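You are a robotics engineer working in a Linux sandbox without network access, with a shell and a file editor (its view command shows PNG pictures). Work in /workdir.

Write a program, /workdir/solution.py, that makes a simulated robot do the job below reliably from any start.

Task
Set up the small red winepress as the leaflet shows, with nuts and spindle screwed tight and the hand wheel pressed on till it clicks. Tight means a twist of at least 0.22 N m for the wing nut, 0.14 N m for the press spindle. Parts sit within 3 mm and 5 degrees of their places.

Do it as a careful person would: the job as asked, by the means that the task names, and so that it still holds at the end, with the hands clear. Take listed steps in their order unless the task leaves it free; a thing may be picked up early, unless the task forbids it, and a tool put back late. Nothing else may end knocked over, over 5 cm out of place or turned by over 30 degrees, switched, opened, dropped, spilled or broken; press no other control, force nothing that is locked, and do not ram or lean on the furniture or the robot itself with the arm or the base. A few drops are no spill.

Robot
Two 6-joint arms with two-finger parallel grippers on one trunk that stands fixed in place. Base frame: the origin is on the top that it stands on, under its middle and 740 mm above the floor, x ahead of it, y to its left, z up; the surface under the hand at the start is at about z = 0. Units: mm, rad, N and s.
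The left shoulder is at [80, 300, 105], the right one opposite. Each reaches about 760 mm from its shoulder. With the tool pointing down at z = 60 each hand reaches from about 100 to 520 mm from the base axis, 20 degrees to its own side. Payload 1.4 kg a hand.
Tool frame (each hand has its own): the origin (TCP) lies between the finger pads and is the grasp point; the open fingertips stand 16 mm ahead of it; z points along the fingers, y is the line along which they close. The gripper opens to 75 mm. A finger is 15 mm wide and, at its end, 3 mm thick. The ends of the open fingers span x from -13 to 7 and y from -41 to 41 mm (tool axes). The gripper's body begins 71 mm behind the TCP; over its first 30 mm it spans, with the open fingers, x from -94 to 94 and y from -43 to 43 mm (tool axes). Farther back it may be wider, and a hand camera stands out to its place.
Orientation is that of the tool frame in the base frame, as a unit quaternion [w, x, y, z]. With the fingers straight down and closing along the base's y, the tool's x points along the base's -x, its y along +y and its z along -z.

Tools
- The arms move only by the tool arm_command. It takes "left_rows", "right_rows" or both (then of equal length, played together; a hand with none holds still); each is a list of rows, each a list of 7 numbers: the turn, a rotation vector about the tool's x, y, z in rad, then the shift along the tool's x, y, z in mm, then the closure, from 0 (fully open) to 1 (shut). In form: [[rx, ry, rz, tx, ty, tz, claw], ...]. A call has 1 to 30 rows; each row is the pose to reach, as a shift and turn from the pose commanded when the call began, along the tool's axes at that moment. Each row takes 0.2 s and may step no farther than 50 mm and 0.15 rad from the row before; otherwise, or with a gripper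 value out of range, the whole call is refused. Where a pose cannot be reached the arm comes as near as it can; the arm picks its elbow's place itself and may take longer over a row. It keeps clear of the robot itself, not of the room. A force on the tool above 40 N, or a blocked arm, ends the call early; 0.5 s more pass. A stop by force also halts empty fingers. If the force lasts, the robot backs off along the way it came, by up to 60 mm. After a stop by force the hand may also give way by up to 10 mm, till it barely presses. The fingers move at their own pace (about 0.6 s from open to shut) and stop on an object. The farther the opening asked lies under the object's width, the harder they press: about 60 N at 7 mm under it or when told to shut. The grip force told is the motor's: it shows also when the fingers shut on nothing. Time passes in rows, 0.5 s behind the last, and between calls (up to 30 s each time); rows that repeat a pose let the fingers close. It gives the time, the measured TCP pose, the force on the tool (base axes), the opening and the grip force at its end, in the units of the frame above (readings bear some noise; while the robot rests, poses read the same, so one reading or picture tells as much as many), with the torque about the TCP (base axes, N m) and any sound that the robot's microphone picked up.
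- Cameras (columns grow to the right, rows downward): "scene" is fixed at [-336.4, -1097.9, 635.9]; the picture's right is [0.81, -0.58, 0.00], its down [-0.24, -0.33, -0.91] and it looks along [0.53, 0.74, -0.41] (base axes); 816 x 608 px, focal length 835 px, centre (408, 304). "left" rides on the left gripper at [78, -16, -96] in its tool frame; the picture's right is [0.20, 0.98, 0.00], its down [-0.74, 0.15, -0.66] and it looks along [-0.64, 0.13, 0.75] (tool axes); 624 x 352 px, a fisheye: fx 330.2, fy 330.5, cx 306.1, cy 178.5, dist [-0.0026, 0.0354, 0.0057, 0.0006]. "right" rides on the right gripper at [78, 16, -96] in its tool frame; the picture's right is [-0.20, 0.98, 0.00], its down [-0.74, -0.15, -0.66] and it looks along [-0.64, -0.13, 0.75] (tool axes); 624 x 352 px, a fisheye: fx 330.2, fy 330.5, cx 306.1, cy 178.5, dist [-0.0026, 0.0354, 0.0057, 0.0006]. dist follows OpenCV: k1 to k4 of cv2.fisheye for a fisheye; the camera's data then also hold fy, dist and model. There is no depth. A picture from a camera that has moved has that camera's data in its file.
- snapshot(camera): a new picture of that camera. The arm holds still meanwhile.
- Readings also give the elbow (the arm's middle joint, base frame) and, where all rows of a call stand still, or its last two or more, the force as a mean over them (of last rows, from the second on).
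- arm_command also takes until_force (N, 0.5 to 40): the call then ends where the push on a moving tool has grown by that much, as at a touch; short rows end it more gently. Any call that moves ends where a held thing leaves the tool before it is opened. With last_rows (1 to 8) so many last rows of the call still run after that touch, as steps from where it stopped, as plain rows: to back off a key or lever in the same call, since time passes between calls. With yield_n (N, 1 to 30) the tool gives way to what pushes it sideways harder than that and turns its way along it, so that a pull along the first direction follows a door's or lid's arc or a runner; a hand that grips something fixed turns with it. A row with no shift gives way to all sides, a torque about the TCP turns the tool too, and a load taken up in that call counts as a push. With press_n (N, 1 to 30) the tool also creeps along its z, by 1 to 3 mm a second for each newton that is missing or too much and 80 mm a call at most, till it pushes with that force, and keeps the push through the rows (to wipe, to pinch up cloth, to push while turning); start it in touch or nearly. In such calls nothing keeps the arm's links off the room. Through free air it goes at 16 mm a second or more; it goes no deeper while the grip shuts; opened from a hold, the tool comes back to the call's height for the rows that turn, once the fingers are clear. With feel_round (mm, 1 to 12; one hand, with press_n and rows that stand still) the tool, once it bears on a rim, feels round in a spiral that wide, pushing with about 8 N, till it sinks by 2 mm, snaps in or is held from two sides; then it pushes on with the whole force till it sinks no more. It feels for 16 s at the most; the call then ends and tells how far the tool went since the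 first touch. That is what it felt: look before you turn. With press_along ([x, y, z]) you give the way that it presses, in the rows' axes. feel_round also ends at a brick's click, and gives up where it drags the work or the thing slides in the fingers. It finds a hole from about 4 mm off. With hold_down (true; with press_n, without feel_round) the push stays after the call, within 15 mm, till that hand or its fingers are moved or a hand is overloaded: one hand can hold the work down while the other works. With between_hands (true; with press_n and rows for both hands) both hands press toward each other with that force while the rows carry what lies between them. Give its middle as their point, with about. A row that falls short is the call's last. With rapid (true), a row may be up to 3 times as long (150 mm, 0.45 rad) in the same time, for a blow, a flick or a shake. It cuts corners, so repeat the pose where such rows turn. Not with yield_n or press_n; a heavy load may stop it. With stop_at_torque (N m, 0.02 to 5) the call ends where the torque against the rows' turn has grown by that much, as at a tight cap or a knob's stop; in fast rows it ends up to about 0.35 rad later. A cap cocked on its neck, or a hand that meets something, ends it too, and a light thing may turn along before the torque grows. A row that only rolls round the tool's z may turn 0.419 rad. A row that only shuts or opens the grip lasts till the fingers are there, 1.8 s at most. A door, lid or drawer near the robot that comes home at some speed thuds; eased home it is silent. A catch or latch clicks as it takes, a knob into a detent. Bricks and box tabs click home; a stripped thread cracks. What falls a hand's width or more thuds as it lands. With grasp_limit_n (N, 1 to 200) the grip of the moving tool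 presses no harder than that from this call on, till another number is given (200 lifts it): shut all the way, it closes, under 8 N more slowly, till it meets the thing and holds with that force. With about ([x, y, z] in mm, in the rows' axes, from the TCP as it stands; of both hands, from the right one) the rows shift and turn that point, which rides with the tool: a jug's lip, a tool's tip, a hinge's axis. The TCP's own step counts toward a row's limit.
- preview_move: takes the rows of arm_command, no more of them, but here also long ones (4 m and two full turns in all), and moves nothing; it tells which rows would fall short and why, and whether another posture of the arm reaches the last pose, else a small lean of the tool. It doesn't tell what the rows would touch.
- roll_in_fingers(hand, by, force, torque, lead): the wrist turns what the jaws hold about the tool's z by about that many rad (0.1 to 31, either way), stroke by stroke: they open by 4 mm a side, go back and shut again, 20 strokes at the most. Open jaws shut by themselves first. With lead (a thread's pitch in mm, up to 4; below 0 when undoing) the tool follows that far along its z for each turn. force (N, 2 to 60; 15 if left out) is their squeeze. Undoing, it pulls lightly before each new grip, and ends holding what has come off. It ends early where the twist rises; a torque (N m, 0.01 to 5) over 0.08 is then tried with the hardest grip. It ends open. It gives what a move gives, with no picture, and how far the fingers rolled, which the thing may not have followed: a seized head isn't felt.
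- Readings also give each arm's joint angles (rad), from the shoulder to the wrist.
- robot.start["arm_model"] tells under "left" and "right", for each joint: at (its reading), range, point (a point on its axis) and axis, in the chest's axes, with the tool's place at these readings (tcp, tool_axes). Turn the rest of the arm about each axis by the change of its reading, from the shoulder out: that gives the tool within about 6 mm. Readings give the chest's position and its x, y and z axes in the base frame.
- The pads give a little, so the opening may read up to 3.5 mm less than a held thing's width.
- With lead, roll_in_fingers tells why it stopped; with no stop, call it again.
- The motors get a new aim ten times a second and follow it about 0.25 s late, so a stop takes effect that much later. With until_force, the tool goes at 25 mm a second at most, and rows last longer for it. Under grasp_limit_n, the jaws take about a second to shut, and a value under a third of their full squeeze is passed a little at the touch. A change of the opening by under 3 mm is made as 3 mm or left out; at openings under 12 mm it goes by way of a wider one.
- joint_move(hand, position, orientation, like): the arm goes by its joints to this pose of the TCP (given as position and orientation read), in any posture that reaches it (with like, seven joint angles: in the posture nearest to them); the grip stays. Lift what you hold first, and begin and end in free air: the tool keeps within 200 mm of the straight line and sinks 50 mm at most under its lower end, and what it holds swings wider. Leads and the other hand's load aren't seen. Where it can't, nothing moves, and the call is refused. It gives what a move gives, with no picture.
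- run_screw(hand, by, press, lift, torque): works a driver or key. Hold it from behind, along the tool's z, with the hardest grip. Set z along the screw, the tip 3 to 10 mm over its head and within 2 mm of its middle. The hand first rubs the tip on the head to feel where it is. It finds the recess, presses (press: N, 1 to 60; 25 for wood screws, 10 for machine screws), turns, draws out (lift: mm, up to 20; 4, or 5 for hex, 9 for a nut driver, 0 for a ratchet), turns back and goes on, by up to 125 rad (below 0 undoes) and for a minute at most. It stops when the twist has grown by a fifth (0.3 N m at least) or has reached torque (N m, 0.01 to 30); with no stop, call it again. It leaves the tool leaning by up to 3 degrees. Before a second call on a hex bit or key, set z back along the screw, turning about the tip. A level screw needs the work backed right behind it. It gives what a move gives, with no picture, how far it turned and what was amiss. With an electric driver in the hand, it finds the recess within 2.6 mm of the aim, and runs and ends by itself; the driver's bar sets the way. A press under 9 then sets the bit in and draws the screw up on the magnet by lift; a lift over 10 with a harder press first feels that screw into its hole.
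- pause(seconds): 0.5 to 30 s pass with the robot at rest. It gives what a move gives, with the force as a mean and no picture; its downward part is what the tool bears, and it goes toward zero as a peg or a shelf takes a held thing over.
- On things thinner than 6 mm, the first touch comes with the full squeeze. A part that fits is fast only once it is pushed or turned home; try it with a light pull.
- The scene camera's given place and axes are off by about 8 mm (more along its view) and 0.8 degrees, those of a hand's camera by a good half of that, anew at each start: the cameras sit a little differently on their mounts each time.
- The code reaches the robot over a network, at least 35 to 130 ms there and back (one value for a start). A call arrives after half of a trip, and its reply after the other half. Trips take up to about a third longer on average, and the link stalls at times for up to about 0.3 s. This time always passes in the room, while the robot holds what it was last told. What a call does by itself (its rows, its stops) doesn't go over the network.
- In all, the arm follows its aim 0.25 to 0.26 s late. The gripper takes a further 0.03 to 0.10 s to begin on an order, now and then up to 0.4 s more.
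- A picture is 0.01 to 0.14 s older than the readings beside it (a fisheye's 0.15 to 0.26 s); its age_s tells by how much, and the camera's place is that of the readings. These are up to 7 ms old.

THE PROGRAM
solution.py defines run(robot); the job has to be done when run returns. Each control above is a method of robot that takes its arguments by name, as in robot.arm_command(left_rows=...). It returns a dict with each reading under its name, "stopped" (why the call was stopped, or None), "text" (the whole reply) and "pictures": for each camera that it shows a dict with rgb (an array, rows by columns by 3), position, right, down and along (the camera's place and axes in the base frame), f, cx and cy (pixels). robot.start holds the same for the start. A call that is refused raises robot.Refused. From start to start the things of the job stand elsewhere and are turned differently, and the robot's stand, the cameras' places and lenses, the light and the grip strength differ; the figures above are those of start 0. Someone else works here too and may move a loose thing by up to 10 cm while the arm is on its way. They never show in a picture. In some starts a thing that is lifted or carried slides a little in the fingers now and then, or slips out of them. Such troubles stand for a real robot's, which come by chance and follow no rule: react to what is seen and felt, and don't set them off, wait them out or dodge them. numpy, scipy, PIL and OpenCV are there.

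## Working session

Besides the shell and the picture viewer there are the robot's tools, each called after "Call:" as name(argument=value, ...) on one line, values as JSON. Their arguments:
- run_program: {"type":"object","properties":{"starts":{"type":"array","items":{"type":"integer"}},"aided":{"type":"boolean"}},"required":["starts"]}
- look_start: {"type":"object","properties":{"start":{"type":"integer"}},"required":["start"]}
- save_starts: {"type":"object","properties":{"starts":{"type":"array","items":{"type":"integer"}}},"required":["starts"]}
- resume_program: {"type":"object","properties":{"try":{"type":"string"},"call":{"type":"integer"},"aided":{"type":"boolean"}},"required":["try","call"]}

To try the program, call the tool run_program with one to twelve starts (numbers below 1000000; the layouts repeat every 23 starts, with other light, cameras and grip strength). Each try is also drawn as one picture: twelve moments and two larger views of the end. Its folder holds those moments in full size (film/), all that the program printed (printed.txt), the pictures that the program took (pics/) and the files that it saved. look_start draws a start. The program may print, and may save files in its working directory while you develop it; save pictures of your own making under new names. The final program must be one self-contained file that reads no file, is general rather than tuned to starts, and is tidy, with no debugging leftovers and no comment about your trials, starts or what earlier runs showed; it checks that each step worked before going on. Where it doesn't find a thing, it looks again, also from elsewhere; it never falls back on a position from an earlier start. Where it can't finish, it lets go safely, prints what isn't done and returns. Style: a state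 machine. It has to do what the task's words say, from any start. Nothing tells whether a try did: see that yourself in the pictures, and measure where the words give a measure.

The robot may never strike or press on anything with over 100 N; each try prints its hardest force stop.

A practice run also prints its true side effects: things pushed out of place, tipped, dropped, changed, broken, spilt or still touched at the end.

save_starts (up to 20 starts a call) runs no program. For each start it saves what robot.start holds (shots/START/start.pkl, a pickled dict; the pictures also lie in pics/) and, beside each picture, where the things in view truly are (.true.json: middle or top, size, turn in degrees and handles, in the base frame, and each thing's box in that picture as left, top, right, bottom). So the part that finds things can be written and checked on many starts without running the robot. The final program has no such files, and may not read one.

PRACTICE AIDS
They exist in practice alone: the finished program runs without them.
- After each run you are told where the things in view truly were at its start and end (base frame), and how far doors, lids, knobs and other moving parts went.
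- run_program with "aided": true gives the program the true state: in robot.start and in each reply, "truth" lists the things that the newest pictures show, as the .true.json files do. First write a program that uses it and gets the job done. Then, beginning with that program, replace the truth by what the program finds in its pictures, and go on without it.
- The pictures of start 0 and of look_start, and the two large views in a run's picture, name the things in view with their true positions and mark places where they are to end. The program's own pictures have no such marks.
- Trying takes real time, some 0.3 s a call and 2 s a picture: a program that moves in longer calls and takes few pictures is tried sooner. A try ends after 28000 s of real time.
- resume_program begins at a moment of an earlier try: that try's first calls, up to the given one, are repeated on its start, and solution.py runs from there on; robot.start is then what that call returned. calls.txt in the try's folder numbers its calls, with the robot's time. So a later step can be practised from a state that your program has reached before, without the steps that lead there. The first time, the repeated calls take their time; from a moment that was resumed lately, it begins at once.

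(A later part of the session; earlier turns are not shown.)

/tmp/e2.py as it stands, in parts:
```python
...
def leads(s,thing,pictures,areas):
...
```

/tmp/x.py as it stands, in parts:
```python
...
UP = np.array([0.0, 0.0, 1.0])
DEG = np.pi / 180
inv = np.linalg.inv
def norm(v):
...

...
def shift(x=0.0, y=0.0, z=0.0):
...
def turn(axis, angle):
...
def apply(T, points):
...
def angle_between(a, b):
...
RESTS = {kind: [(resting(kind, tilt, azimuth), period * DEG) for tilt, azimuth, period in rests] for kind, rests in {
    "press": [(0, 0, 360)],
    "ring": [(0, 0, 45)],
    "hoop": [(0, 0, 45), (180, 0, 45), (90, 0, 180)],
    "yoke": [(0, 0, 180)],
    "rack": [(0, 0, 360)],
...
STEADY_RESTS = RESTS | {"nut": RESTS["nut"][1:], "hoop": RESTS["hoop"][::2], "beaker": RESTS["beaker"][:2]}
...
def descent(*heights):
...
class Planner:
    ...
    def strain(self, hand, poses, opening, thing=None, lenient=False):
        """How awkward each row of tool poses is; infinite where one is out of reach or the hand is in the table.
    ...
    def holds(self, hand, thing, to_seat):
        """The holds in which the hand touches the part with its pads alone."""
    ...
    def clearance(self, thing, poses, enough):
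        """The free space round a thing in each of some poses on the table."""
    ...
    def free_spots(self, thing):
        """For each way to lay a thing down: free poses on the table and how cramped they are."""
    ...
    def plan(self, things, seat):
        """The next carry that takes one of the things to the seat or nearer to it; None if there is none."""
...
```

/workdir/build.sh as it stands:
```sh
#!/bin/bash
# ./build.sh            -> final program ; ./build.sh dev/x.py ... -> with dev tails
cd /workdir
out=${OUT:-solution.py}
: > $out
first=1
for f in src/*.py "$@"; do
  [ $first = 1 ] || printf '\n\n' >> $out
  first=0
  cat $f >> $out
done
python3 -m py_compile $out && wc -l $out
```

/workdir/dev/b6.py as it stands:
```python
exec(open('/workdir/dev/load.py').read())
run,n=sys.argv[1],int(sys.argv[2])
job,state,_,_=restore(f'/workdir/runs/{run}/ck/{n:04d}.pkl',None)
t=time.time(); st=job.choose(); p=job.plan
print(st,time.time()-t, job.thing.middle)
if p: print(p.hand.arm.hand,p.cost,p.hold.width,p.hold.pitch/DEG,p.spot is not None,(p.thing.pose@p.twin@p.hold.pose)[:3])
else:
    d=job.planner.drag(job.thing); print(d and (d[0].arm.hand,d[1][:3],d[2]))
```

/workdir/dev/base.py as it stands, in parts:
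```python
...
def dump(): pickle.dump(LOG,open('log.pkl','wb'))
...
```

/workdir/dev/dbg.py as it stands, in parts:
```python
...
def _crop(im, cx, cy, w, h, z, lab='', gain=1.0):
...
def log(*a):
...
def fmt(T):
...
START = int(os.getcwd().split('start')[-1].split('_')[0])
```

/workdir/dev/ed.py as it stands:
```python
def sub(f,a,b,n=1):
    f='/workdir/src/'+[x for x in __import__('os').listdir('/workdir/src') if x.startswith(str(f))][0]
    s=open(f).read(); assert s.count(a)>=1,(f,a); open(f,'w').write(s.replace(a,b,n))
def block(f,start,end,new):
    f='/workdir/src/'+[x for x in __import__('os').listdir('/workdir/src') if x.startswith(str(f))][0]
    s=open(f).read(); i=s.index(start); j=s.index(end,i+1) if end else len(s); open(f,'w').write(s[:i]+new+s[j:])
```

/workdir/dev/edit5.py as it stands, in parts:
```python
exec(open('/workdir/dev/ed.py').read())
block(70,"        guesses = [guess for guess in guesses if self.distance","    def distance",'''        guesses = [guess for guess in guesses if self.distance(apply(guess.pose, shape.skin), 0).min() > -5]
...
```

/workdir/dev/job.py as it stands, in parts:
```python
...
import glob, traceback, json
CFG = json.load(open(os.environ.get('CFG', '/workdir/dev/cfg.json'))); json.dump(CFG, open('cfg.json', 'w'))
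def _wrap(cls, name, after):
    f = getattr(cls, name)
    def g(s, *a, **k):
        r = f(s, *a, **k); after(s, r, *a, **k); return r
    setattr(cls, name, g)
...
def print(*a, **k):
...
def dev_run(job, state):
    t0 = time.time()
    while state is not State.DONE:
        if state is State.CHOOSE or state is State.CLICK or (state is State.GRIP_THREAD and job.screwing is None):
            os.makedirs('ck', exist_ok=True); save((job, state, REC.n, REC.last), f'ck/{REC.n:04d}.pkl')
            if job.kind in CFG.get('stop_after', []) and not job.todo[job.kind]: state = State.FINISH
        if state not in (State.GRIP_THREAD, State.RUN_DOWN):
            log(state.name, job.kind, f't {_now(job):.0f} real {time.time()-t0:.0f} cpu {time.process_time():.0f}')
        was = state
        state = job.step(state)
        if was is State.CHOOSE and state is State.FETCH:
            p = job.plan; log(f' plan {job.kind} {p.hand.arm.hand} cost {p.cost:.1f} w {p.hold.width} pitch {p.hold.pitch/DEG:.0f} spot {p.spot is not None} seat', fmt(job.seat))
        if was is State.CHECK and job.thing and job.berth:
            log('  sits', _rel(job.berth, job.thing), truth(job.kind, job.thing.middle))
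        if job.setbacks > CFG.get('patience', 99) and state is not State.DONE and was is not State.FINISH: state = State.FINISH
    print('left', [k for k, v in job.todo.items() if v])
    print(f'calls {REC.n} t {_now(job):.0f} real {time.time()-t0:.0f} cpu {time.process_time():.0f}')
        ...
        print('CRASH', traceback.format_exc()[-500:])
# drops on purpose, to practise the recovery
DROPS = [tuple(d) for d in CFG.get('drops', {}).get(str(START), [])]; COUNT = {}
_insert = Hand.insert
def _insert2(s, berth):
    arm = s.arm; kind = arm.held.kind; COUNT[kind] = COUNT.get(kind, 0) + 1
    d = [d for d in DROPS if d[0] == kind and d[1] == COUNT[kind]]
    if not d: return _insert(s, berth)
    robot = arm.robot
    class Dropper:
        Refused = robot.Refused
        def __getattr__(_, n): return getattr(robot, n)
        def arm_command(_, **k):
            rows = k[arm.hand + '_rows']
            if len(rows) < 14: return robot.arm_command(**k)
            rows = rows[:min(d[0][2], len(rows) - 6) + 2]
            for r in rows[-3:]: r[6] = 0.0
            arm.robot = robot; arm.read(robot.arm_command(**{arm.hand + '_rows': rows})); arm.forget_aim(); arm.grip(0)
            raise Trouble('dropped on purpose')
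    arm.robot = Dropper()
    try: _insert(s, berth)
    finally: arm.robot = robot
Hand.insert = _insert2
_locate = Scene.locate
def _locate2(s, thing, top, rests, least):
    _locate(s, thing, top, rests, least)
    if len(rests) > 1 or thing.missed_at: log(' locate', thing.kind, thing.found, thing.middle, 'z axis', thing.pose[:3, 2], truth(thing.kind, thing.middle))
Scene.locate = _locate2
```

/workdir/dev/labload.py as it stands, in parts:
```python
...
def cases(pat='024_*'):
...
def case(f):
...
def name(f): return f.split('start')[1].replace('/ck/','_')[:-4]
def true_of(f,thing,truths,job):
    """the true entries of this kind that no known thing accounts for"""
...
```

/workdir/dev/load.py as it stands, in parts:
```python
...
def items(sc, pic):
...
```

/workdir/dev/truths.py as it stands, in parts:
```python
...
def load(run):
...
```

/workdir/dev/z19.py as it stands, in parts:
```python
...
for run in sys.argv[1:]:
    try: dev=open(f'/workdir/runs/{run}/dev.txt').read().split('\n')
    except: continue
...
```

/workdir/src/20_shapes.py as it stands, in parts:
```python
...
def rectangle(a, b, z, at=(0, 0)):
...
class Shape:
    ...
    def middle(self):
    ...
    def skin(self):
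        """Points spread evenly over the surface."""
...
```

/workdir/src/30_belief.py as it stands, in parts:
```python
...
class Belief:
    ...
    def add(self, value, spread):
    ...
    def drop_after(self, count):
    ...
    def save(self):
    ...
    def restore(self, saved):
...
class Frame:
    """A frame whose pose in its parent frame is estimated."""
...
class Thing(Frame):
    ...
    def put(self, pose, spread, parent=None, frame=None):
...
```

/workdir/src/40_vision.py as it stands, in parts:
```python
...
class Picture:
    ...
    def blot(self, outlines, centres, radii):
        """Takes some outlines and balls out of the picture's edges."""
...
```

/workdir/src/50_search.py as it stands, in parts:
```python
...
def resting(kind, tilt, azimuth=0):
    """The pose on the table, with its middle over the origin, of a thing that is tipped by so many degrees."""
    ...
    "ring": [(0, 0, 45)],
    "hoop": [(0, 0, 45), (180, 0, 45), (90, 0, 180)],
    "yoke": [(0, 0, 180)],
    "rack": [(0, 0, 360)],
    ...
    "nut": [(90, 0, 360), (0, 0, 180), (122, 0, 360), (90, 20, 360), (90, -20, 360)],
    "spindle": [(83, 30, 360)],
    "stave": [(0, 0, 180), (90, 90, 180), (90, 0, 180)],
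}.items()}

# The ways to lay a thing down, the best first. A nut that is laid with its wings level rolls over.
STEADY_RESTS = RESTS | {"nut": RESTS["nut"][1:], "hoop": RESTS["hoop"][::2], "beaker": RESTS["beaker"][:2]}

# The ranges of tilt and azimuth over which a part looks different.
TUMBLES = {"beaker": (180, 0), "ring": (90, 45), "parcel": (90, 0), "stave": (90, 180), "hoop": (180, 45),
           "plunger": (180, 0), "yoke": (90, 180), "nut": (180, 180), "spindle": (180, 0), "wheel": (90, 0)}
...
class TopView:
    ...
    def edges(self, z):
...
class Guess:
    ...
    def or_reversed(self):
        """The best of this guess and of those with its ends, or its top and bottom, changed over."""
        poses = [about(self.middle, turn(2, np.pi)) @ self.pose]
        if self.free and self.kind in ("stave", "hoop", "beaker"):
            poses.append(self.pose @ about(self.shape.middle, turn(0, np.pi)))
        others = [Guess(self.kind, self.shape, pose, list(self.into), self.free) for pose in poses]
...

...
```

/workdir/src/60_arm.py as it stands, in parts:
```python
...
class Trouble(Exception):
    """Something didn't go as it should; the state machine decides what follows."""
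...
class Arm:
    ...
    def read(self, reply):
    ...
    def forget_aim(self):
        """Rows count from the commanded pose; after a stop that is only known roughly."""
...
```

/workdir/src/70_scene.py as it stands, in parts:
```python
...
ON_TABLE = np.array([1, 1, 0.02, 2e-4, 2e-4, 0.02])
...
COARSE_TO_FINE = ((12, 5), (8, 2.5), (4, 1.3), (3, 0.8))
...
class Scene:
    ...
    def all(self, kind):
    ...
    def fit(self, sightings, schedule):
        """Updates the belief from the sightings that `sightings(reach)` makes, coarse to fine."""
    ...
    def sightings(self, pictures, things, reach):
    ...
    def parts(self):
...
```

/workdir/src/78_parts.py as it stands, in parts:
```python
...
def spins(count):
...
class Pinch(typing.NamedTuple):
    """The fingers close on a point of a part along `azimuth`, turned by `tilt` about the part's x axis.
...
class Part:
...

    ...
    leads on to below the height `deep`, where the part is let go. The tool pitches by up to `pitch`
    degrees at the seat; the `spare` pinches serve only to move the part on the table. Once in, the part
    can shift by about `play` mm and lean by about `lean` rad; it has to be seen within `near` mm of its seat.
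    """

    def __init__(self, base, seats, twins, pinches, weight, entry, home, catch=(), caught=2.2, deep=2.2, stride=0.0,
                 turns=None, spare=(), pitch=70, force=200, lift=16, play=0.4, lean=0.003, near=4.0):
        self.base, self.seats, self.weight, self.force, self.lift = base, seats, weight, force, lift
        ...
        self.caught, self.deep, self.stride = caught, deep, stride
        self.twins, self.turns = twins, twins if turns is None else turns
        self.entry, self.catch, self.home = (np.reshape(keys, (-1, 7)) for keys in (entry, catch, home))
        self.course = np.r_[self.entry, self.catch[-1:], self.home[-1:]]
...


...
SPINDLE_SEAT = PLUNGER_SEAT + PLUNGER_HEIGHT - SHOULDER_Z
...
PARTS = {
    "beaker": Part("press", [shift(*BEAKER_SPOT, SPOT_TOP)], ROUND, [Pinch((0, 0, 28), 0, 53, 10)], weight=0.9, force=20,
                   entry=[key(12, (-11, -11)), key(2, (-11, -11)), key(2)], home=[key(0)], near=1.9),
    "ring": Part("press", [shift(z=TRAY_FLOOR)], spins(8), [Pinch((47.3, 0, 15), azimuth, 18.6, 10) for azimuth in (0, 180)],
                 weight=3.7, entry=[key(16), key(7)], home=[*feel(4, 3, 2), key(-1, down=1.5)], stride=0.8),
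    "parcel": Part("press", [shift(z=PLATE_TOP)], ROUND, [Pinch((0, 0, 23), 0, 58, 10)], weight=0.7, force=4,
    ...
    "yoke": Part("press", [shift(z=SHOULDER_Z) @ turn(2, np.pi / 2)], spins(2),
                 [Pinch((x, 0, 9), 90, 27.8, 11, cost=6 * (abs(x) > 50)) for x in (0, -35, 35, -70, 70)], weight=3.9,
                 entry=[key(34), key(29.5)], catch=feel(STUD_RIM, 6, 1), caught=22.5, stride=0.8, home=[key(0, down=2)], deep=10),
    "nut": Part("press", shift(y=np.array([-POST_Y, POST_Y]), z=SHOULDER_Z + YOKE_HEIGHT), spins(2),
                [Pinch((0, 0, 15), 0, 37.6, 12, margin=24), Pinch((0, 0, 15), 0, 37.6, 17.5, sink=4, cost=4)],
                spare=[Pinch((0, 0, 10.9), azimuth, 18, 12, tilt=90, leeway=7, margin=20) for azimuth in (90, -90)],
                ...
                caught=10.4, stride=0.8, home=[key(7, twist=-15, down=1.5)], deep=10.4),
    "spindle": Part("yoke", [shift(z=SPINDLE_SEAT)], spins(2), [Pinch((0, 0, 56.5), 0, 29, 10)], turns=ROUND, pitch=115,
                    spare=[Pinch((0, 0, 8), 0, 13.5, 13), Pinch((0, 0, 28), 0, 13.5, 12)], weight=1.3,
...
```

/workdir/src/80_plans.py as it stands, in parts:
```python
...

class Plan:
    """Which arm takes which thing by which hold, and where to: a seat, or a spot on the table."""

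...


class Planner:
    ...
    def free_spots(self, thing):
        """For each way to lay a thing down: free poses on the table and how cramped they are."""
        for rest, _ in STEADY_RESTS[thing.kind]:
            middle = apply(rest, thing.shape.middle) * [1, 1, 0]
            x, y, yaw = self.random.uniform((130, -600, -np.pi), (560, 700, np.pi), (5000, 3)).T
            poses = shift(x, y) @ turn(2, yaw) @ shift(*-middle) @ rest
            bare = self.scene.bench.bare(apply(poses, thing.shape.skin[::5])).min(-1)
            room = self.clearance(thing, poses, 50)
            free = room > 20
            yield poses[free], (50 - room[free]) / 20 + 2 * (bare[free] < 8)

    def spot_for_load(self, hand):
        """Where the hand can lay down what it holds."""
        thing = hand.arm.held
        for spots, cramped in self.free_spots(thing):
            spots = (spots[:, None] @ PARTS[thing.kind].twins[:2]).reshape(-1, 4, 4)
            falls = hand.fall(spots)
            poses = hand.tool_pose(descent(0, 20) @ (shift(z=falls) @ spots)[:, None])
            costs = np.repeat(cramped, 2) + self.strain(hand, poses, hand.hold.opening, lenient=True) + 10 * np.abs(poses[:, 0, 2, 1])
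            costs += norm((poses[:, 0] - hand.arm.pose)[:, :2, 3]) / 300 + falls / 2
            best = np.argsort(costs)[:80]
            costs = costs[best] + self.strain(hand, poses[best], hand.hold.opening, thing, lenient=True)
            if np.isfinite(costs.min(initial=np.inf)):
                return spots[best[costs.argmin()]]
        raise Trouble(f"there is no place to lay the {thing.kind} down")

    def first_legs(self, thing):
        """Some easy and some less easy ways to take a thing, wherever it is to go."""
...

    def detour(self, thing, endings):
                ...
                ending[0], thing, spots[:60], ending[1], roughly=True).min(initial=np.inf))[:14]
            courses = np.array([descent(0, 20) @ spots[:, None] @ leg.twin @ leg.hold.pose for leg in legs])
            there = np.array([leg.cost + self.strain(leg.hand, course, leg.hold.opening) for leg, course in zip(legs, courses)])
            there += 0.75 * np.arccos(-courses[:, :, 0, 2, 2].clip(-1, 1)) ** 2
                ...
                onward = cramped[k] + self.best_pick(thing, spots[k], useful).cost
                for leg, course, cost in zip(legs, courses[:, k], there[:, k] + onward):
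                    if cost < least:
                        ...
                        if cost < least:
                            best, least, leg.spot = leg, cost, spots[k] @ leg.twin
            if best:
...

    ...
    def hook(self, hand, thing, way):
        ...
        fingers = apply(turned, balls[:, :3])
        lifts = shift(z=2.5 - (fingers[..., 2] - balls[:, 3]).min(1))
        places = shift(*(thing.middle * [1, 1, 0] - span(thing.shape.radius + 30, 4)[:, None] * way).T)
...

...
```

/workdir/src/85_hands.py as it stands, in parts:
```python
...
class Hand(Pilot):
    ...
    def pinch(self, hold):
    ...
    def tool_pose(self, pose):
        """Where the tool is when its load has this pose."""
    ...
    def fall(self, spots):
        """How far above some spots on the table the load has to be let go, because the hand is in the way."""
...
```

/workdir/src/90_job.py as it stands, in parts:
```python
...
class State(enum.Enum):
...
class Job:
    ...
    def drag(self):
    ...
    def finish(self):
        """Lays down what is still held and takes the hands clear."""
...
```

View /workdir/v/a.png

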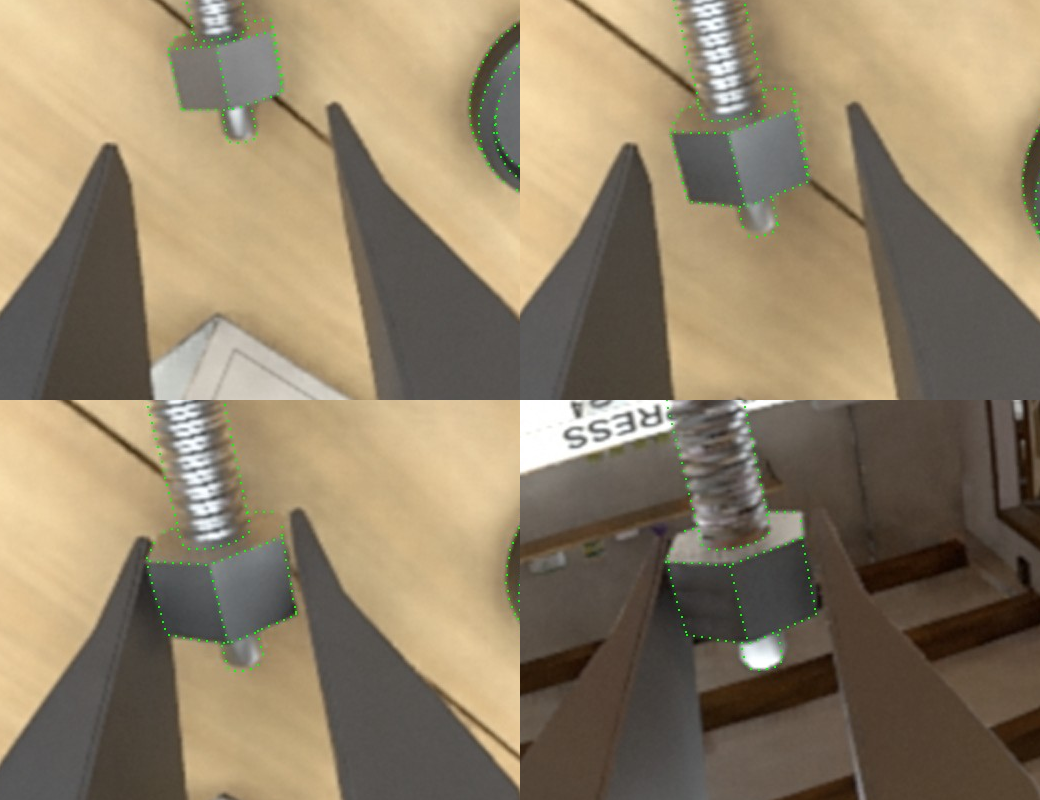

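```bash
cd /workdir && cat > /tmp/e3.py <<'EOF'
exec(open('/workdir/dev/ed.py').read())
sub(50,'''    "spindle": [(83, 30, 360)],
''','')
sub(50,'''}.items()}
''','''}.items()}
RESTS["spindle"] = [(shift(z=-2.2) @ resting("spindle", 83), 2 * np.pi)]
''')
sub(78,'[shift(z=SPINDLE_SEAT)], spins(2),','[shift(z=SPINDLE_SEAT)], spins(6),')
block(80,'        for rest, _ in STEADY_RESTS','    def first_legs','''        for rest, _ in STEADY_RESTS[thing.kind]:
            x, y, yaw = self.random.uniform((130, -600, -np.pi), (560, 700, np.pi), (5000, 3)).T
            poses = shift(x, y) @ turn(2, yaw) @ rest
            bare = self.scene.bench.bare(apply(poses, thing.shape.skin[::5])).min(-1)
            room = self.clearance(thing, poses, 50)
            free = room > 20
            if free.any():
                yield poses[free], (50 - room[free]) / 20 + 2 * (bare[free] < 8)

    def spot_for_load(self, hand):
        """Where the hand can lay down what it holds."""
        thing = hand.arm.held
        for spots, cramped in self.free_spots(thing):
            spots = spots @ handy_twin(thing, spots[0], inv(thing.local.value))
            falls = hand.fall(spots)
            poses = hand.tool_pose(descent(0, 20) @ (shift(z=falls) @ spots)[:, None])
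            costs = cramped + self.strain(hand, poses, hand.hold.opening, lenient=True) + 10 * np.abs(poses[:, 0, 2, 1])
            costs += norm((poses[:, 0] - hand.arm.pose)[:, :2, 3]) / 300 + falls / 2
            best = np.argsort(costs)[:80]
            costs = costs[best] + self.strain(hand, poses[best], hand.hold.opening, thing, lenient=True)
            if np.isfinite(costs.min()):
                return spots[best[costs.argmin()]]
        raise Trouble(f"there is no place to lay the {thing.kind} down")

''')
sub(80,'''            courses = np.array([descent(0, 20) @ spots[:, None] @ leg.twin @ leg.hold.pose for leg in legs])
''','''            twins = [handy_twin(thing, spots[0], leg.hold.pose) for leg in legs]
            courses = np.array([descent(0, 20) @ spots[:, None] @ twin @ leg.hold.pose for leg, twin in zip(legs, twins)])
''')
sub(80,'for leg, course, cost in zip(legs, courses[:, k], there[:, k] + onward):','for leg, twin, course, cost in zip(legs, twins, courses[:, k], there[:, k] + onward):')
sub(80,'spots[k] @ leg.twin','spots[k] @ twin')
sub(80,'''class Plan:''','''def handy_twin(thing, pose, grasp):
    """The twin of a pose in which the fingers that hold a part by `grasp` close level and point down the most."""
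    twins = PARTS[thing.kind].twins
    heights = (pose @ twins @ grasp)[:, 2]
    return twins[np.argmin(5 * np.abs(heights[:, 1]) + heights[:, 2])]


class Plan:''')
EOF
python3 /tmp/e3.py; export OMP_NUM_THREADS=1 OPENBLAS_NUM_THREADS=1; python3 dev/b6.py 021_start15 946; cat > dev/p1.py <<'EOF'
# plans for parts that lie at random in unusual rests.  p1.py RUN kind nth rest count
exec(open('/workdir/dev/load.py').read())
import re
rng=np.random.default_rng(1)
kind,nth,count=sys.argv[1],int(sys.argv[2]),int(sys.argv[4])
for run in sys.argv[5:]:
    calls=[int(m) for m in re.findall(r'\[(\d+)\]  plan '+kind+' ',open(f'/workdir/runs/{run}/dev.txt').read())]
    job=restore(f'/workdir/runs/{run}/ck/{calls[nth]:04d}.pkl')[0]; sc=job.scene
    for h in job.hands: h.tried=[]
    job.todo={k:v for k,v in job.todo.items()}
    th=[t for t in sc.all(kind) if not t.seated][0]; m0=th.middle*[1,1,0]; seat=job.todo[kind][0]
    for r in map(int,sys.argv[3].split(',')):
        out=f'{run} {kind} rest{r}:'
        for n in range(count):
            for _ in range(200):
                pose=shift(*m0+rng.normal(0,70,3)*[1,1,0])@turn(2,rng.uniform(0,7))@RESTS[kind][r][0]
                if job.planner.clearance(th,pose[None],30)[0]>2: break
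            th.put(pose,ON_TABLE); t0=time.time(); p=job.planner.plan([th],seat)
            if p is None: out+=' DRAG' if job.planner.drag(th) else ' NONE'
            else: out+=f" {p.hand.arm.hand[0]}w{p.hold.width:.0f}z{p.hold.pinch[2,3]:.0f}p{p.hold.pitch/DEG:.0f}c{p.cost:.0f}"+(f">{angle_between(p.spot[:3,2],UP)/DEG:.0f}" if p.spot is not None else '')
            out+=f'({time.time()-t0:.0f}s)'
        print(out,flush=True)
EOF
(timeout 500 python3 dev/p1.py stave -1 1,2 6 022_start10 022_start14 021_start4 022_start19 > /tmp/a.txt 2>&1 &); timeout 500 python3 dev/p1.py plunger 0 1 5 022_start10 022_start14 021_start4 022_start19; timeout 200 python3 dev/p1.py beaker 0 1,2 4 022_start10 022_start14 ; cat /tmp/a.txt
```

```text
State.FETCH 2.5086584091186523 [637.23 -28.74  11.43]
right 1.5503596778853352 13.5 125.00000000000001 True [[ -0.74   0.05   0.67 598.31]
 [  0.04   1.    -0.03 -26.78]
 [ -0.67  -0.    -0.74  17.37]]
022_start10 plunger rest1: rw28z57p140c1>112(11s) rw28z57p125c3>112(9s) rw28z57p140c1>112(9s) rw28z57p125c0>112(9s) DRAG(16s)
022_start14 plunger rest1: lw28z57p-95c0>112(8s) rw28z57p70c3(0s) lw28z57p130c0>112(7s) lw28z57p125c0>112(8s) lw28z57p125c0>112(9s)
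021_start4 plunger rest1: rw28z57p125c1>112(10s) rw28z57p110c0>112(10s) rw28z57p115c0>112(10s) rw28z57p110c0>112(10s) rw28z57p125c0>112(11s)
022_start19 plunger rest1: rw28z57p-65c1>0(11s) rw28z57p130c1>112(10s) rw28z57p-95c1>112(11s) rw28z57p-65c1>0(11s) rw28z57p130c1>112(11s)
022_start10 beaker rest1: rw53z28p50c2(1s) rw53z28p-55c6(1s) rw53z28p-45c2(1s) rw53z28p-115c3>88(13s)
022_start10 beaker rest2: rw53z28p140c1>88(12s) DRAG(17s) DRAG(18s) lw53z28p-135c1>88(11s)
022_start14 beaker rest1: lw53z28p-40c2(1s) lw53z28p100c0>88(11s) lw53z28p105c1>88(10s) lw53z28p-35c3(1s)
022_start14 beaker rest2: DRAG(17s) DRAG(19s) lw53z28p140c2>88(11s) DRAG(13s)
022_start10 stave rest1: rw26z15p100c2>90(4s) rw26z78p-70c3>0(3s) rw26z45p60c2>0(3s) rw26z15p90c1>90(3s) rw26z78p70c5>0(3s) rw26z45p60c2>0(3s)
022_start10 stave rest2: rw12z78p-65c1>0(3s) rw12z78p70c1>0(3s) rw12z78p95c1>90(3s) rw12z78p65c1>0(3s) rw12z15p105c2>90(3s) rw12z78p55c6(0s)
022_start14 stave rest1: lw26z45p-85c2>90(3s) lw26z45p50c3>0(3s) lw26z78p-55c3>0(3s) lw26z15p95c2>90(3s) lw26z78p75c6>0(3s) lw26z15p95c2>90(3s)
022_start14 stave rest2: lw12z78p100c1>90(3s) lw12z78p50c4(0s) lw12z45p-50c5>0(2s) lw12z78p-50c1>0(3s) lw12z78p-95c1>90(3s) lw12z78p-75c1>0(2s)
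021_start4 stave rest1: lw26z78p70c6(0s) rw26z45p-60c3>0(3s) lw26z45p90c1>90(3s) lw26z15p90c2>90(4s) lw26z45p95c2>90(4s) lw26z78p70c6(0s)
021_start4 stave rest2: lw12z78p-50c1>0(3s) rw12z78p-70c1>0(3s) rw12z78p55c5(0s) rw12z78p-55c1>0(3s) rw12z78p-120c1>90(4s) rw12z78p-60c1>0(3s)
022_start19 stave rest1: lw26z15p95c2>90(4s) lw26z15p-90c2>90(4s) lw26z45p70c3>90(4s) lw26z78p70c6(0s) lw26z78p85c4>90(3s) lw26z15p-105c2>90(4s)
022_start19 stave rest2: lw12z45p-55c2>0(3s) lw12z78p120c1>90(4s) lw12z78p75c2>0(3s) lw12z78p55c1>0(3s) lw12z15p-45c3>0(3s) lw12z78p70c1>0(3s)
```

```bash
cd /workdir && cat > /tmp/e4.py <<'EOF'
s=open('/workdir/dev/job.py').read()
s=s[:s.index('# drops on purpose')]
s=s.replace('''        if job.setbacks > CFG.get('patience', 99) and state''','''        if LAB:
            if state in (State.GRIP_THREAD, State.CLICK): state = State.ADVANCE
            if state is State.REVIEW: state = State.FINISH
            if job.setbacks > CFG.get('patience', 99) and was is not State.FINISH and state is not State.DONE:
                print('GAVE UP', job.kind)
                try:
                    job.finish()
                except Trouble as e: print('finish', e)
                if job.kind in ('ring', 'yoke', 'spindle') or any(a.held for a in job.scene.arms): state = State.DONE
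                else: job.thing.seated = True; state = State.ADVANCE; job.setbacks = 0
        if time.time() - t0 > CFG.get('real', 1e9) and state is State.CHOOSE: state = State.FINISH
        if job.setbacks > CFG.get('patience', 99) and state''')
s=s.replace("def _wrap(cls","LAB = START in CFG.get('lab', [])\ndef _wrap(cls",1)
s+='''# drops on purpose, to practise the recovery
DROPS = [tuple(d) for d in CFG.get('drops', {}).get(str(START), [])]; COUNT = {}
if LAB:
    _r = np.random.default_rng(START)
    DROPS += [(k, n, int(_r.integers(4, 9))) for k, ns in CFG['labdrops'].items() for n in ns]
_insert = Hand.insert
def _insert2(s, berth):
    arm = s.arm; kind = arm.held.kind; COUNT[kind] = COUNT.get(kind, 0) + 1
    d = [d for d in DROPS if d[0] == kind and d[1] == COUNT[kind]]
    if not d: return _insert(s, berth)
    robot = arm.robot
    class Dropper:
        Refused = robot.Refused
        def __getattr__(_, n): return getattr(robot, n)
        def arm_command(_, **k):
            rows = k[arm.hand + '_rows']
            if len(rows) < 11: return robot.arm_command(**k)
            rows = rows[:min(d[0][2], len(rows) - 5) + 1]
            for r in rows[-2:]: r[6] = 0.0
            arm.robot = robot; arm.read(robot.arm_command(**{arm.hand + '_rows': rows}, grasp_limit_n=200)); arm.forget_aim(); arm.emptied = True
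            raise Trouble('dropped on purpose')
    arm.robot = Dropper()
    try: _insert(s, berth)
    finally: arm.robot = robot
Hand.insert = _insert2
def loose_truth(sc, thing):
    out = []
    for tr in REC.truths[::-1]:
        for t in tr:
            if thing.kind == t['name'].split()[-1] and not any(o.known and o.kind == thing.kind and norm(o.middle - t['centre']) < 28 for o in sc.things) and not any(norm(np.array(t['centre']) - u[0]) < 3 for u in out): out.append((t['centre'], t['tilt']))
    return out
_leads = Scene.leads
def _leads2(s, thing, pictures, areas):
    t0 = time.process_time(); os.makedirs('ld', exist_ok=True)
    save((s, s.things.index(thing), areas, [(p.rgb, p.eye.pose, p.eye.local.value, p.opening, p.wood, p.focal, p.centre, p.lens) for p in pictures], list(REC.truths)), f'ld/{REC.n:04d}.pkl')
    L = _leads(s, thing, pictures, areas)
    log(f' leads {thing.kind} pics {len(pictures)} cpu {time.process_time()-t0:.0f} true', loose_truth(s, thing), '|', ' | '.join(f'{"free" if g.free else "flat"} q{g.quality:.2f} {g.middle.round()} t{angle_between(g.pose[:3, 2], UP)/DEG:.0f}' for g in L[:3]))
    if L and len(pictures) < 4:
        ims = []
        for p in pictures:
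            im = _crop(p.rgb, 312, 176, 624, 352, 1, gain=1.25)
            for g, c in zip(L[:2], ((0, 255, 0), (255, 0, 255))):
                for e in g.outlines([p], 1):
                    for u, v in e.uv: cv2.rectangle(im, (int(u + .5), int(v + .5)), (int(u + .5), int(v + .5)), c, -1)
            ims.append(im)
        cv2.imwrite(f'ld/{REC.n:04d}.jpg', np.hstack(ims), [cv2.IMWRITE_JPEG_QUALITY, 92])
    return L
Scene.leads = _leads2
_wrap(Scene, 'accept', lambda s, r, t, g: s.searching and log(' accepted', t.kind, t.middle, 'z axis', t.pose[:3, 2]))
'''
s=s.replace("seat', fmt(job.seat))","seat', fmt(job.seat), 'pinch z', round(p.hold.pinch[2, 3]), 'to tilt', p.spot is not None and round(angle_between(p.spot[:3, 2], UP) / DEG))")
open('/workdir/dev/job.py','w').write(s)
import json
json.dump(dict(patience=9,resume={},drops={},lab=list(range(105,115)),real=5400,labdrops=dict(beaker=[1],ring=[1],parcel=[1],stave=[1,4,7],hoop=[1],plunger=[1],yoke=[1],nut=[1,3],spindle=[1],wheel=[1])),open('/workdir/dev/cfg.json','w'))
EOF
python3 /tmp/e4.py; export OMP_NUM_THREADS=1 OPENBLAS_NUM_THREADS=1
cat > dev/l3.py <<'EOF'
# the integrated search on the drop lab's data
exec(open('/workdir/dev/labload.py').read())
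class A:
    def __init__(s,p,arm): s.p=p; s.arm=arm
def prepare(sc,p):
    n=len(sc.belief.unknowns); saved=sc.belief.save()
    fr=Frame(sc.belief,None,sc.belief.add(p.eye.pose,[1.5,1.5,1.5,.006,.006,.006])); old=p.eye; p.eye=fr
    sc.fit(lambda reach: sc.sightings([p],sc.parts(),reach),COARSE_TO_FINE)
    into,known=inv(fr.pose),[t for t in sc.things if t.known]
    outlines=[s.edges for s in sc.sightings([p],known,1) if s.edges.count]
    balls=np.concatenate([a.balls()[:2 if norm(a.eye.pose[:3,3]-fr.pose[:3,3])<350 else None] for a in sc.arms])
    p.blot(outlines,apply(into,balls[:,:3]),balls[:,3])
    p.screens=[(apply(into,t.middle),t.shape.radius,apply(into@t.pose,t.shape.triangles)) for t in known]
    p.eye=types.SimpleNamespace(pose=fr.pose,local=old.local); sc.belief.drop_after(n); sc.belief.restore(saved)
if __name__=='__main__':
  for f in [f for pat in sys.argv[1:] for f in cases(pat)]:
    job,thing,at,pics,truths=case(f); sc=job.scene; t0=time.time()
    if not pics: continue
    for p in pics: prepare(sc,p)
    L=sc.leads(thing,pics,[at[:2]+[[-200],[200]]])
    print(name(f),thing.kind,[(t['centre'],t['tilt']) for t in true_of(f,thing,truths,job)],f'{time.time()-t0:.0f}s',' | '.join(f'{"free" if g.free else "flat"} q{g.quality:.2f} {g.middle.round()} t{angle_between(g.pose[:3, 2], UP)/DEG:.0f}' for g in L[:3]),flush=True)
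EOF
(timeout 550 python3 dev/l3.py 024_start101 024_start102 > /tmp/a.txt 2>&1 &); timeout 550 python3 dev/l3.py 024_start103 024_start104; cat /tmp/a.txt
```

```text
103_0087 wheel [] 3s free q0.84 [ 423. -305.   11.] t9
103_0109 plunger [([533.0, -386.0, 48.0], 45)] 4s free q0.61 [ 524. -395.   48.] t45
103_0133 stave [([265.0, 68.0, 13.0], 90)] 6s flat q0.58 [259.  65.  13.] t90 | free q0.36 [224. -66.   4.] t82
103_0160 beaker [([273.0, -317.0, 20.0], 0)] 4s flat q0.91 [ 264. -322.   20.] t0 | free q0.28 [ 311. -313.   29.] t78
103_0184 stave [([337.0, -4.0, 6.0], 90)] 6s flat q0.72 [331.  -8.   6.] t90 | free q0.51 [326. -39.   5.] t93
103_0207 hoop [([560.0, 117.0, 21.0], 12)] 5s free q0.79 [556. 110.  22.] t13
103_0235 parcel [([282.0, -422.0, 18.0], 0)] 2s free q0.88 [ 271. -427.   16.] t1 | free q0.47 [ 310. -317.   26.] t68 | free q0.42 [ 305. -506.   30.] t70
103_0258 yoke [([271.0, -5.0, 21.0], 86)] 9s free q0.93 [266.  -9.  21.] t94 | free q0.80 [237. -21.  19.] t94
103_0282 stave [([353.0, 5.0, 6.0], 90), ([456.0, -129.0, 6.0], 90)] 6s flat q0.62 [ 448. -135.    6.] t90
103_0307 ring [([445.0, -47.0, 18.0], 7)] 4s free q0.85 [438. -54.  18.] t7
103_0337 stave [([353.0, 5.0, 6.0], 90), ([382.0, 165.0, 32.0], 90)] 5s free q0.68 [379. 161.  33.] t90
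103_0361 stave [([330.0, 143.0, 71.0], 0), ([353.0, 5.0, 6.0], 90), ([382.0, 165.0, 32.0], 90)] 5s free q0.34 [419. 166.  18.] t84 | free q0.34 [219. 234.  11.] t90
104_0069 wheel [] 3s flat q0.95 [465. -89.   7.] t0 | free q0.30 [453. -71.  43.] t62
104_0091 plunger [([475.0, -165.0, 25.0], 112)] 4s flat q0.65 [ 475. -153.   25.] t112
104_0114 stave [([386.0, 109.0, 6.0], 90)] 6s flat q0.86 [375. 118.   6.] t90 | flat q0.39 [405. 127.   6.] t90 | free q0.44 [389. 122.  42.] t38
104_0139 spindle [] 3s free q0.26 [ 554. -271.   52.] t129
104_0163 beaker [([278.0, -284.0, 20.0], 0)] 4s flat q0.93 [ 282. -279.   20.] t0
104_0188 stave [([305.0, 109.0, 6.0], 90)] 6s flat q0.60 [293. 116.   6.] t90
104_0210 hoop [([427.0, 57.0, 21.0], 168)] 6s free q0.44 [422.  70.  12.] t178
104_0238 parcel [([296.0, -344.0, 18.0], 0)] 2s free q1.04 [ 303. -339.   17.] t0 | free q0.67 [ 435. -242.   35.] t52 | free q0.61 [ 324. -286.   33.] t74
104_0270 stave [([282.0, -31.0, 13.0], 90)] 6s free q0.42 [197. 109.  13.] t90 | free q0.42 [273. -35.   3.] t88
104_0295 ring [([465.0, -18.0, 24.0], 13)] 4s free q0.75 [460.  -6.  25.] t13
104_0345 stave [([282.0, -31.0, 13.0], 90), ([448.0, -33.0, 36.0], 126)] 5s 
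104_0369 nut [([489.0, -390.0, 7.0], 121), ([533.0, -276.0, 7.0], 121)] 4s flat q0.43 [ 538. -261.    7.] t122 | flat q0.31 [ 496. -381.    8.] t90
101_0069 wheel [] 3s flat q1.03 [418. -90.   7.] t0 | free q0.28 [404. -77.  32.] t11
101_0092 plunger [([440.0, -270.0, 25.0], 112)] 4s flat q0.75 [ 440. -264.   25.] t112
101_0115 stave [([369.0, 221.0, 6.0], 90)] 6s flat q0.91 [359. 227.   6.] t90
101_0140 spindle [] 3s flat q0.27 [ 393. -346.   12.] t83
101_0161 beaker [([232.0, -182.0, 83.0], 0)] 3s free q0.59 [ 131. -264.   32.] t69 | free q0.34 [ 233. -181.   74.] t140
101_0184 stave [([364.0, 131.0, 6.0], 90)] 6s flat q0.97 [355. 138.   6.] t90 | flat q0.58 [334. 162.   6.] t90
101_0207 hoop [([479.0, 234.0, 23.0], 15)] 6s free q0.91 [470. 242.  23.] t15
101_0233 nut [([343.0, -228.0, 15.0], 90)] 5s free q0.60 [ 341. -224.   15.] t90
101_0257 parcel [([212.0, -262.0, 19.0], 3)] 2s flat q0.83 [ 211. -261.   18.] t0 | free q0.89 [  80. -177.   23.] t79 | free q0.45 [ 222. -188.   58.] t53
101_0282 yoke [([393.0, 12.0, 14.0], 90)] 9s free q1.15 [387.  18.  14.] t91 | free q0.93 [417. -16.  15.] t89 | flat q0.56 [367.  39.   7.] t0
101_0306 stave [([337.0, 13.0, 11.0], 84)] 6s free q0.79 [330.  19.  11.] t84 | free q0.54 [318.  48.   8.] t84
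101_0332 ring [([301.0, -8.0, 52.0], 46)] 4s free q0.27 [295.  -1.  56.] t51
101_0361 stave [([408.0, 77.0, 6.0], 90), ([369.0, 8.0, 12.0], 82)] 5s flat q0.72 [401.  83.   6.] t90
101_0383 stave [([320.0, 163.0, 16.0], 99), ([369.0, 8.0, 12.0], 82)] 5s free q0.65 [311. 168.  15.] t82 | free q0.26 [401. 342.  21.] t91
102_0068 stave [([245.0, -74.0, 13.0], 90)] 5s free q0.85 [249. -78.  11.] t89 | free q0.41 [242. -47.  22.] t90
102_0094 wheel [] 2s flat q0.96 [ 254. -476.    7.] t0 | free q0.43 [ 317. -576.   13.] t1
102_0133 stave [([299.0, -17.0, 13.0], 90), ([242.0, -74.0, 13.0], 90)] 6s free q0.79 [300. -21.  13.] t90 | flat q0.52 [204.  77.   6.] t90 | free q0.58 [245. -78.  13.] t91
102_0155 spindle [] 3s flat q0.84 [ 501. -190.   12.] t83 | flat q0.38 [ 555. -119.   12.] t83 | flat q0.29 [551. -79.  12.] t83
102_0197 stave [([127.0, 79.0, 6.0], 90), ([300.0, -18.0, 13.0], 90), ([242.0, -74.0, 13.0], 90)] 5s free q0.81 [302. -20.  13.] t90 | free q0.65 [245. -79.  11.] t91 | flat q0.25 [204.  30.   6.] t90
102_0222 hoop [([439.0, 9.0, 19.0], 8)] 5s free q0.80 [440.   7.  18.] t7
102_0255 parcel [([503.0, -324.0, 18.0], 0)] 2s free q1.17 [ 510. -325.   17.] t0 | free q0.67 [ 627. -279.   30.] t66
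102_0279 yoke [([357.0, 64.0, 7.0], 0)] 9s flat q1.03 [358.  61.   7.] t0 | flat q0.82 [315.  58.   7.] t0 | flat q0.73 [265.  54.   7.] t0
102_0303 stave [([127.0, 79.0, 6.0], 90), ([300.0, -18.0, 13.0], 90), ([242.0, -74.0, 13.0], 90), ([259.0, 60.0, 20.0], 90)] 6s free q0.74 [301. -22.  13.] t92
```

```bash
cd /workdir && cat > /tmp/e5.py <<'EOF'
exec(open('/workdir/dev/ed.py').read())
sub(78,'''degrees at the seat; the `spare` pinches serve only to move the part on the table. Once in, the part
''','''degrees at the seat; the `spare` pinches serve only to move the part on the table, where it may be let go
    `askew` to topple by itself. Once in, the part
''')
sub(78,'turns=None, spare=(), pitch=70,','turns=None, spare=(), askew=(), pitch=70,')
sub(78,'''        self.twins, self.turns = twins, twins if turns is None else turns
''','''        self.twins, self.turns, self.layings = twins, twins if turns is None else turns, np.array([*twins, *askew])
''')
sub(78,'''for x in (0, -35, 35, -70, 70)], weight=3.9,
''','''for x in (0, -35, 35, -70, 70)], weight=3.9,
                 spare=[Pinch((x, -9, 7), 90, 14, 12, tilt=90, cost=abs(x) / 20) for x in (0, -35, 35, -70, 70)],
                 askew=[inv(resting("yoke", 0)) @ resting("yoke", -35)],
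''')
sub(80,'    twins = PARTS[thing.kind].twins\n    heights','    twins = PARTS[thing.kind].layings\n    heights')
sub(80,'''        lifts = shift(z=2.5 - (fingers''','''        floor = max(0, apply(thing.pose, thing.shape.ends.reshape(-1, 3))[:, 2].min())
        lifts = shift(z=floor + 2.5 - (fingers''')
sub(50,'"yoke": [(0, 0, 180)],','"yoke": [(0, 0, 180), (90, 0, 360)],')
sub(50,'"beaker": RESTS["beaker"][:2]}','"beaker": RESTS["beaker"][:2],\n                        "yoke": RESTS["yoke"][:1]}')
EOF
python3 /tmp/e5.py; export OMP_NUM_THREADS=1 OPENBLAS_NUM_THREADS=1; (timeout 300 python3 dev/p1.py yoke 0 1 4 022_start10 022_start14 021_start4 > /tmp/a.txt 2>&1;  timeout 200 python3 dev/p1.py hoop 0 1,2 3 022_start10 022_start14 >> /tmp/a.txt 2>&1 ) & timeout 280 python3 dev/fake.py 021_start15 0 0;  timeout 280 python3 dev/fake.py 021_start4 3 0.015 | tail -2; wait; cat /tmp/a.txt
```

```text
| |be |ri |pa |st |st |st |st |st |st |st |st |ho |pl set_ |yo |yo grip run_ grip run_ grip run_ tigh grip tigh |nu grip run_ grip run_ grip run_ tigh grip tigh |nu set_ sear veri |sp grip run_ grip run_ grip run_ tigh grip tigh |sp clic |wh revi fini
021_start15 left [] calls 396 rows 3501 59s
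| |be reco |ri |ri |pa |st |st set_ |st |st reco |st reco |st |st reco |st |st reco |st set_ |st |st sear veri |ho reco |ho |ho |pl |yo grip run_ grip run_ grip run_ tigh grip tigh |nu set_ sear veri |nu sear veri |nu grip run_ grip run_ grip run_ tigh grip tigh |nu reco |sp reco set_ sear veri |sp grip run_ grip run_ grip run_ tigh grip tigh reco grip run_ grip reco grip run_ grip run_ grip run_ tigh grip tigh |sp sear veri |wh clic |wh revi fini
021_start4 left [] calls 561 rows 5107 95s
022_start10 yoke rest1: lw14z7p-15c4>35(3s) lw14z7p5c1>35(3s) lw14z7p5c1>35(3s) rw14z7p5c1>35(3s)
022_start14 yoke rest1: lw14z7p0c1>35(2s) lw14z7p5c1>35(2s) DRAG(16s) lw14z7p-10c1>35(2s)
021_start4 yoke rest1: rw14z7p-10c1>35(3s) lw14z7p5c1>35(3s) rw14z7p-5c1>35(3s) rw14z7p5c1>35(3s)
022_start10 hoop rest1: DRAG(9s) DRAG(9s) DRAG(9s)
022_start10 hoop rest2: lw15z14p60c5(0s) DRAG(5s) lw15z14p-135c2>90(4s)
022_start14 hoop rest1: DRAG(9s) DRAG(10s) DRAG(10s)
022_start14 hoop rest2: DRAG(8s) DRAG(9s) NONE(7s)
```

```bash
cd /workdir && cat > /tmp/e6.py <<'EOF'
exec(open('/workdir/dev/ed.py').read())
sub(50,'"hoop": [(0, 0, 45), (180, 0, 45), (90, 0, 180)],','"hoop": [(0, 0, 45)],')
sub(50,'"hoop": RESTS["hoop"][::2], "beaker": RESTS["beaker"][:2],\n                        "yoke"','"beaker": RESTS["beaker"][:2], "yoke"')
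sub(50,'"hoop": (180, 45)','"hoop": (90, 45)')
sub(50,'("stave", "hoop", "beaker")','("stave", "beaker")')
EOF
python3 /tmp/e6.py; ./build.sh dev/rec.py dev/keep.py dev/dbg.py dev/job.py; cat dev/cfg.json; python3 -c "
import re
s=open('solution.py').read()
compile(s,'x','exec'); print('ok')"; df -h /workdir | tail -1; du -sh runs
```

```text
3013 solution.py
{"patience": 9, "resume": {}, "drops": {}, "lab": [105, 106, 107, 108, 109, 110, 111, 112, 113, 114], "real": 5400, "labdrops": {"beaker": [1], "ring": [1], "parcel": [1], "stave": [1, 4, 7], "hoop": [1], "plunger": [1], "yoke": [1], "nut": [1, 3], "spindle": [1], "wheel": [1]}}ok
/dev/vda        252G   16G   66G  20% /
7.9G	runs
```

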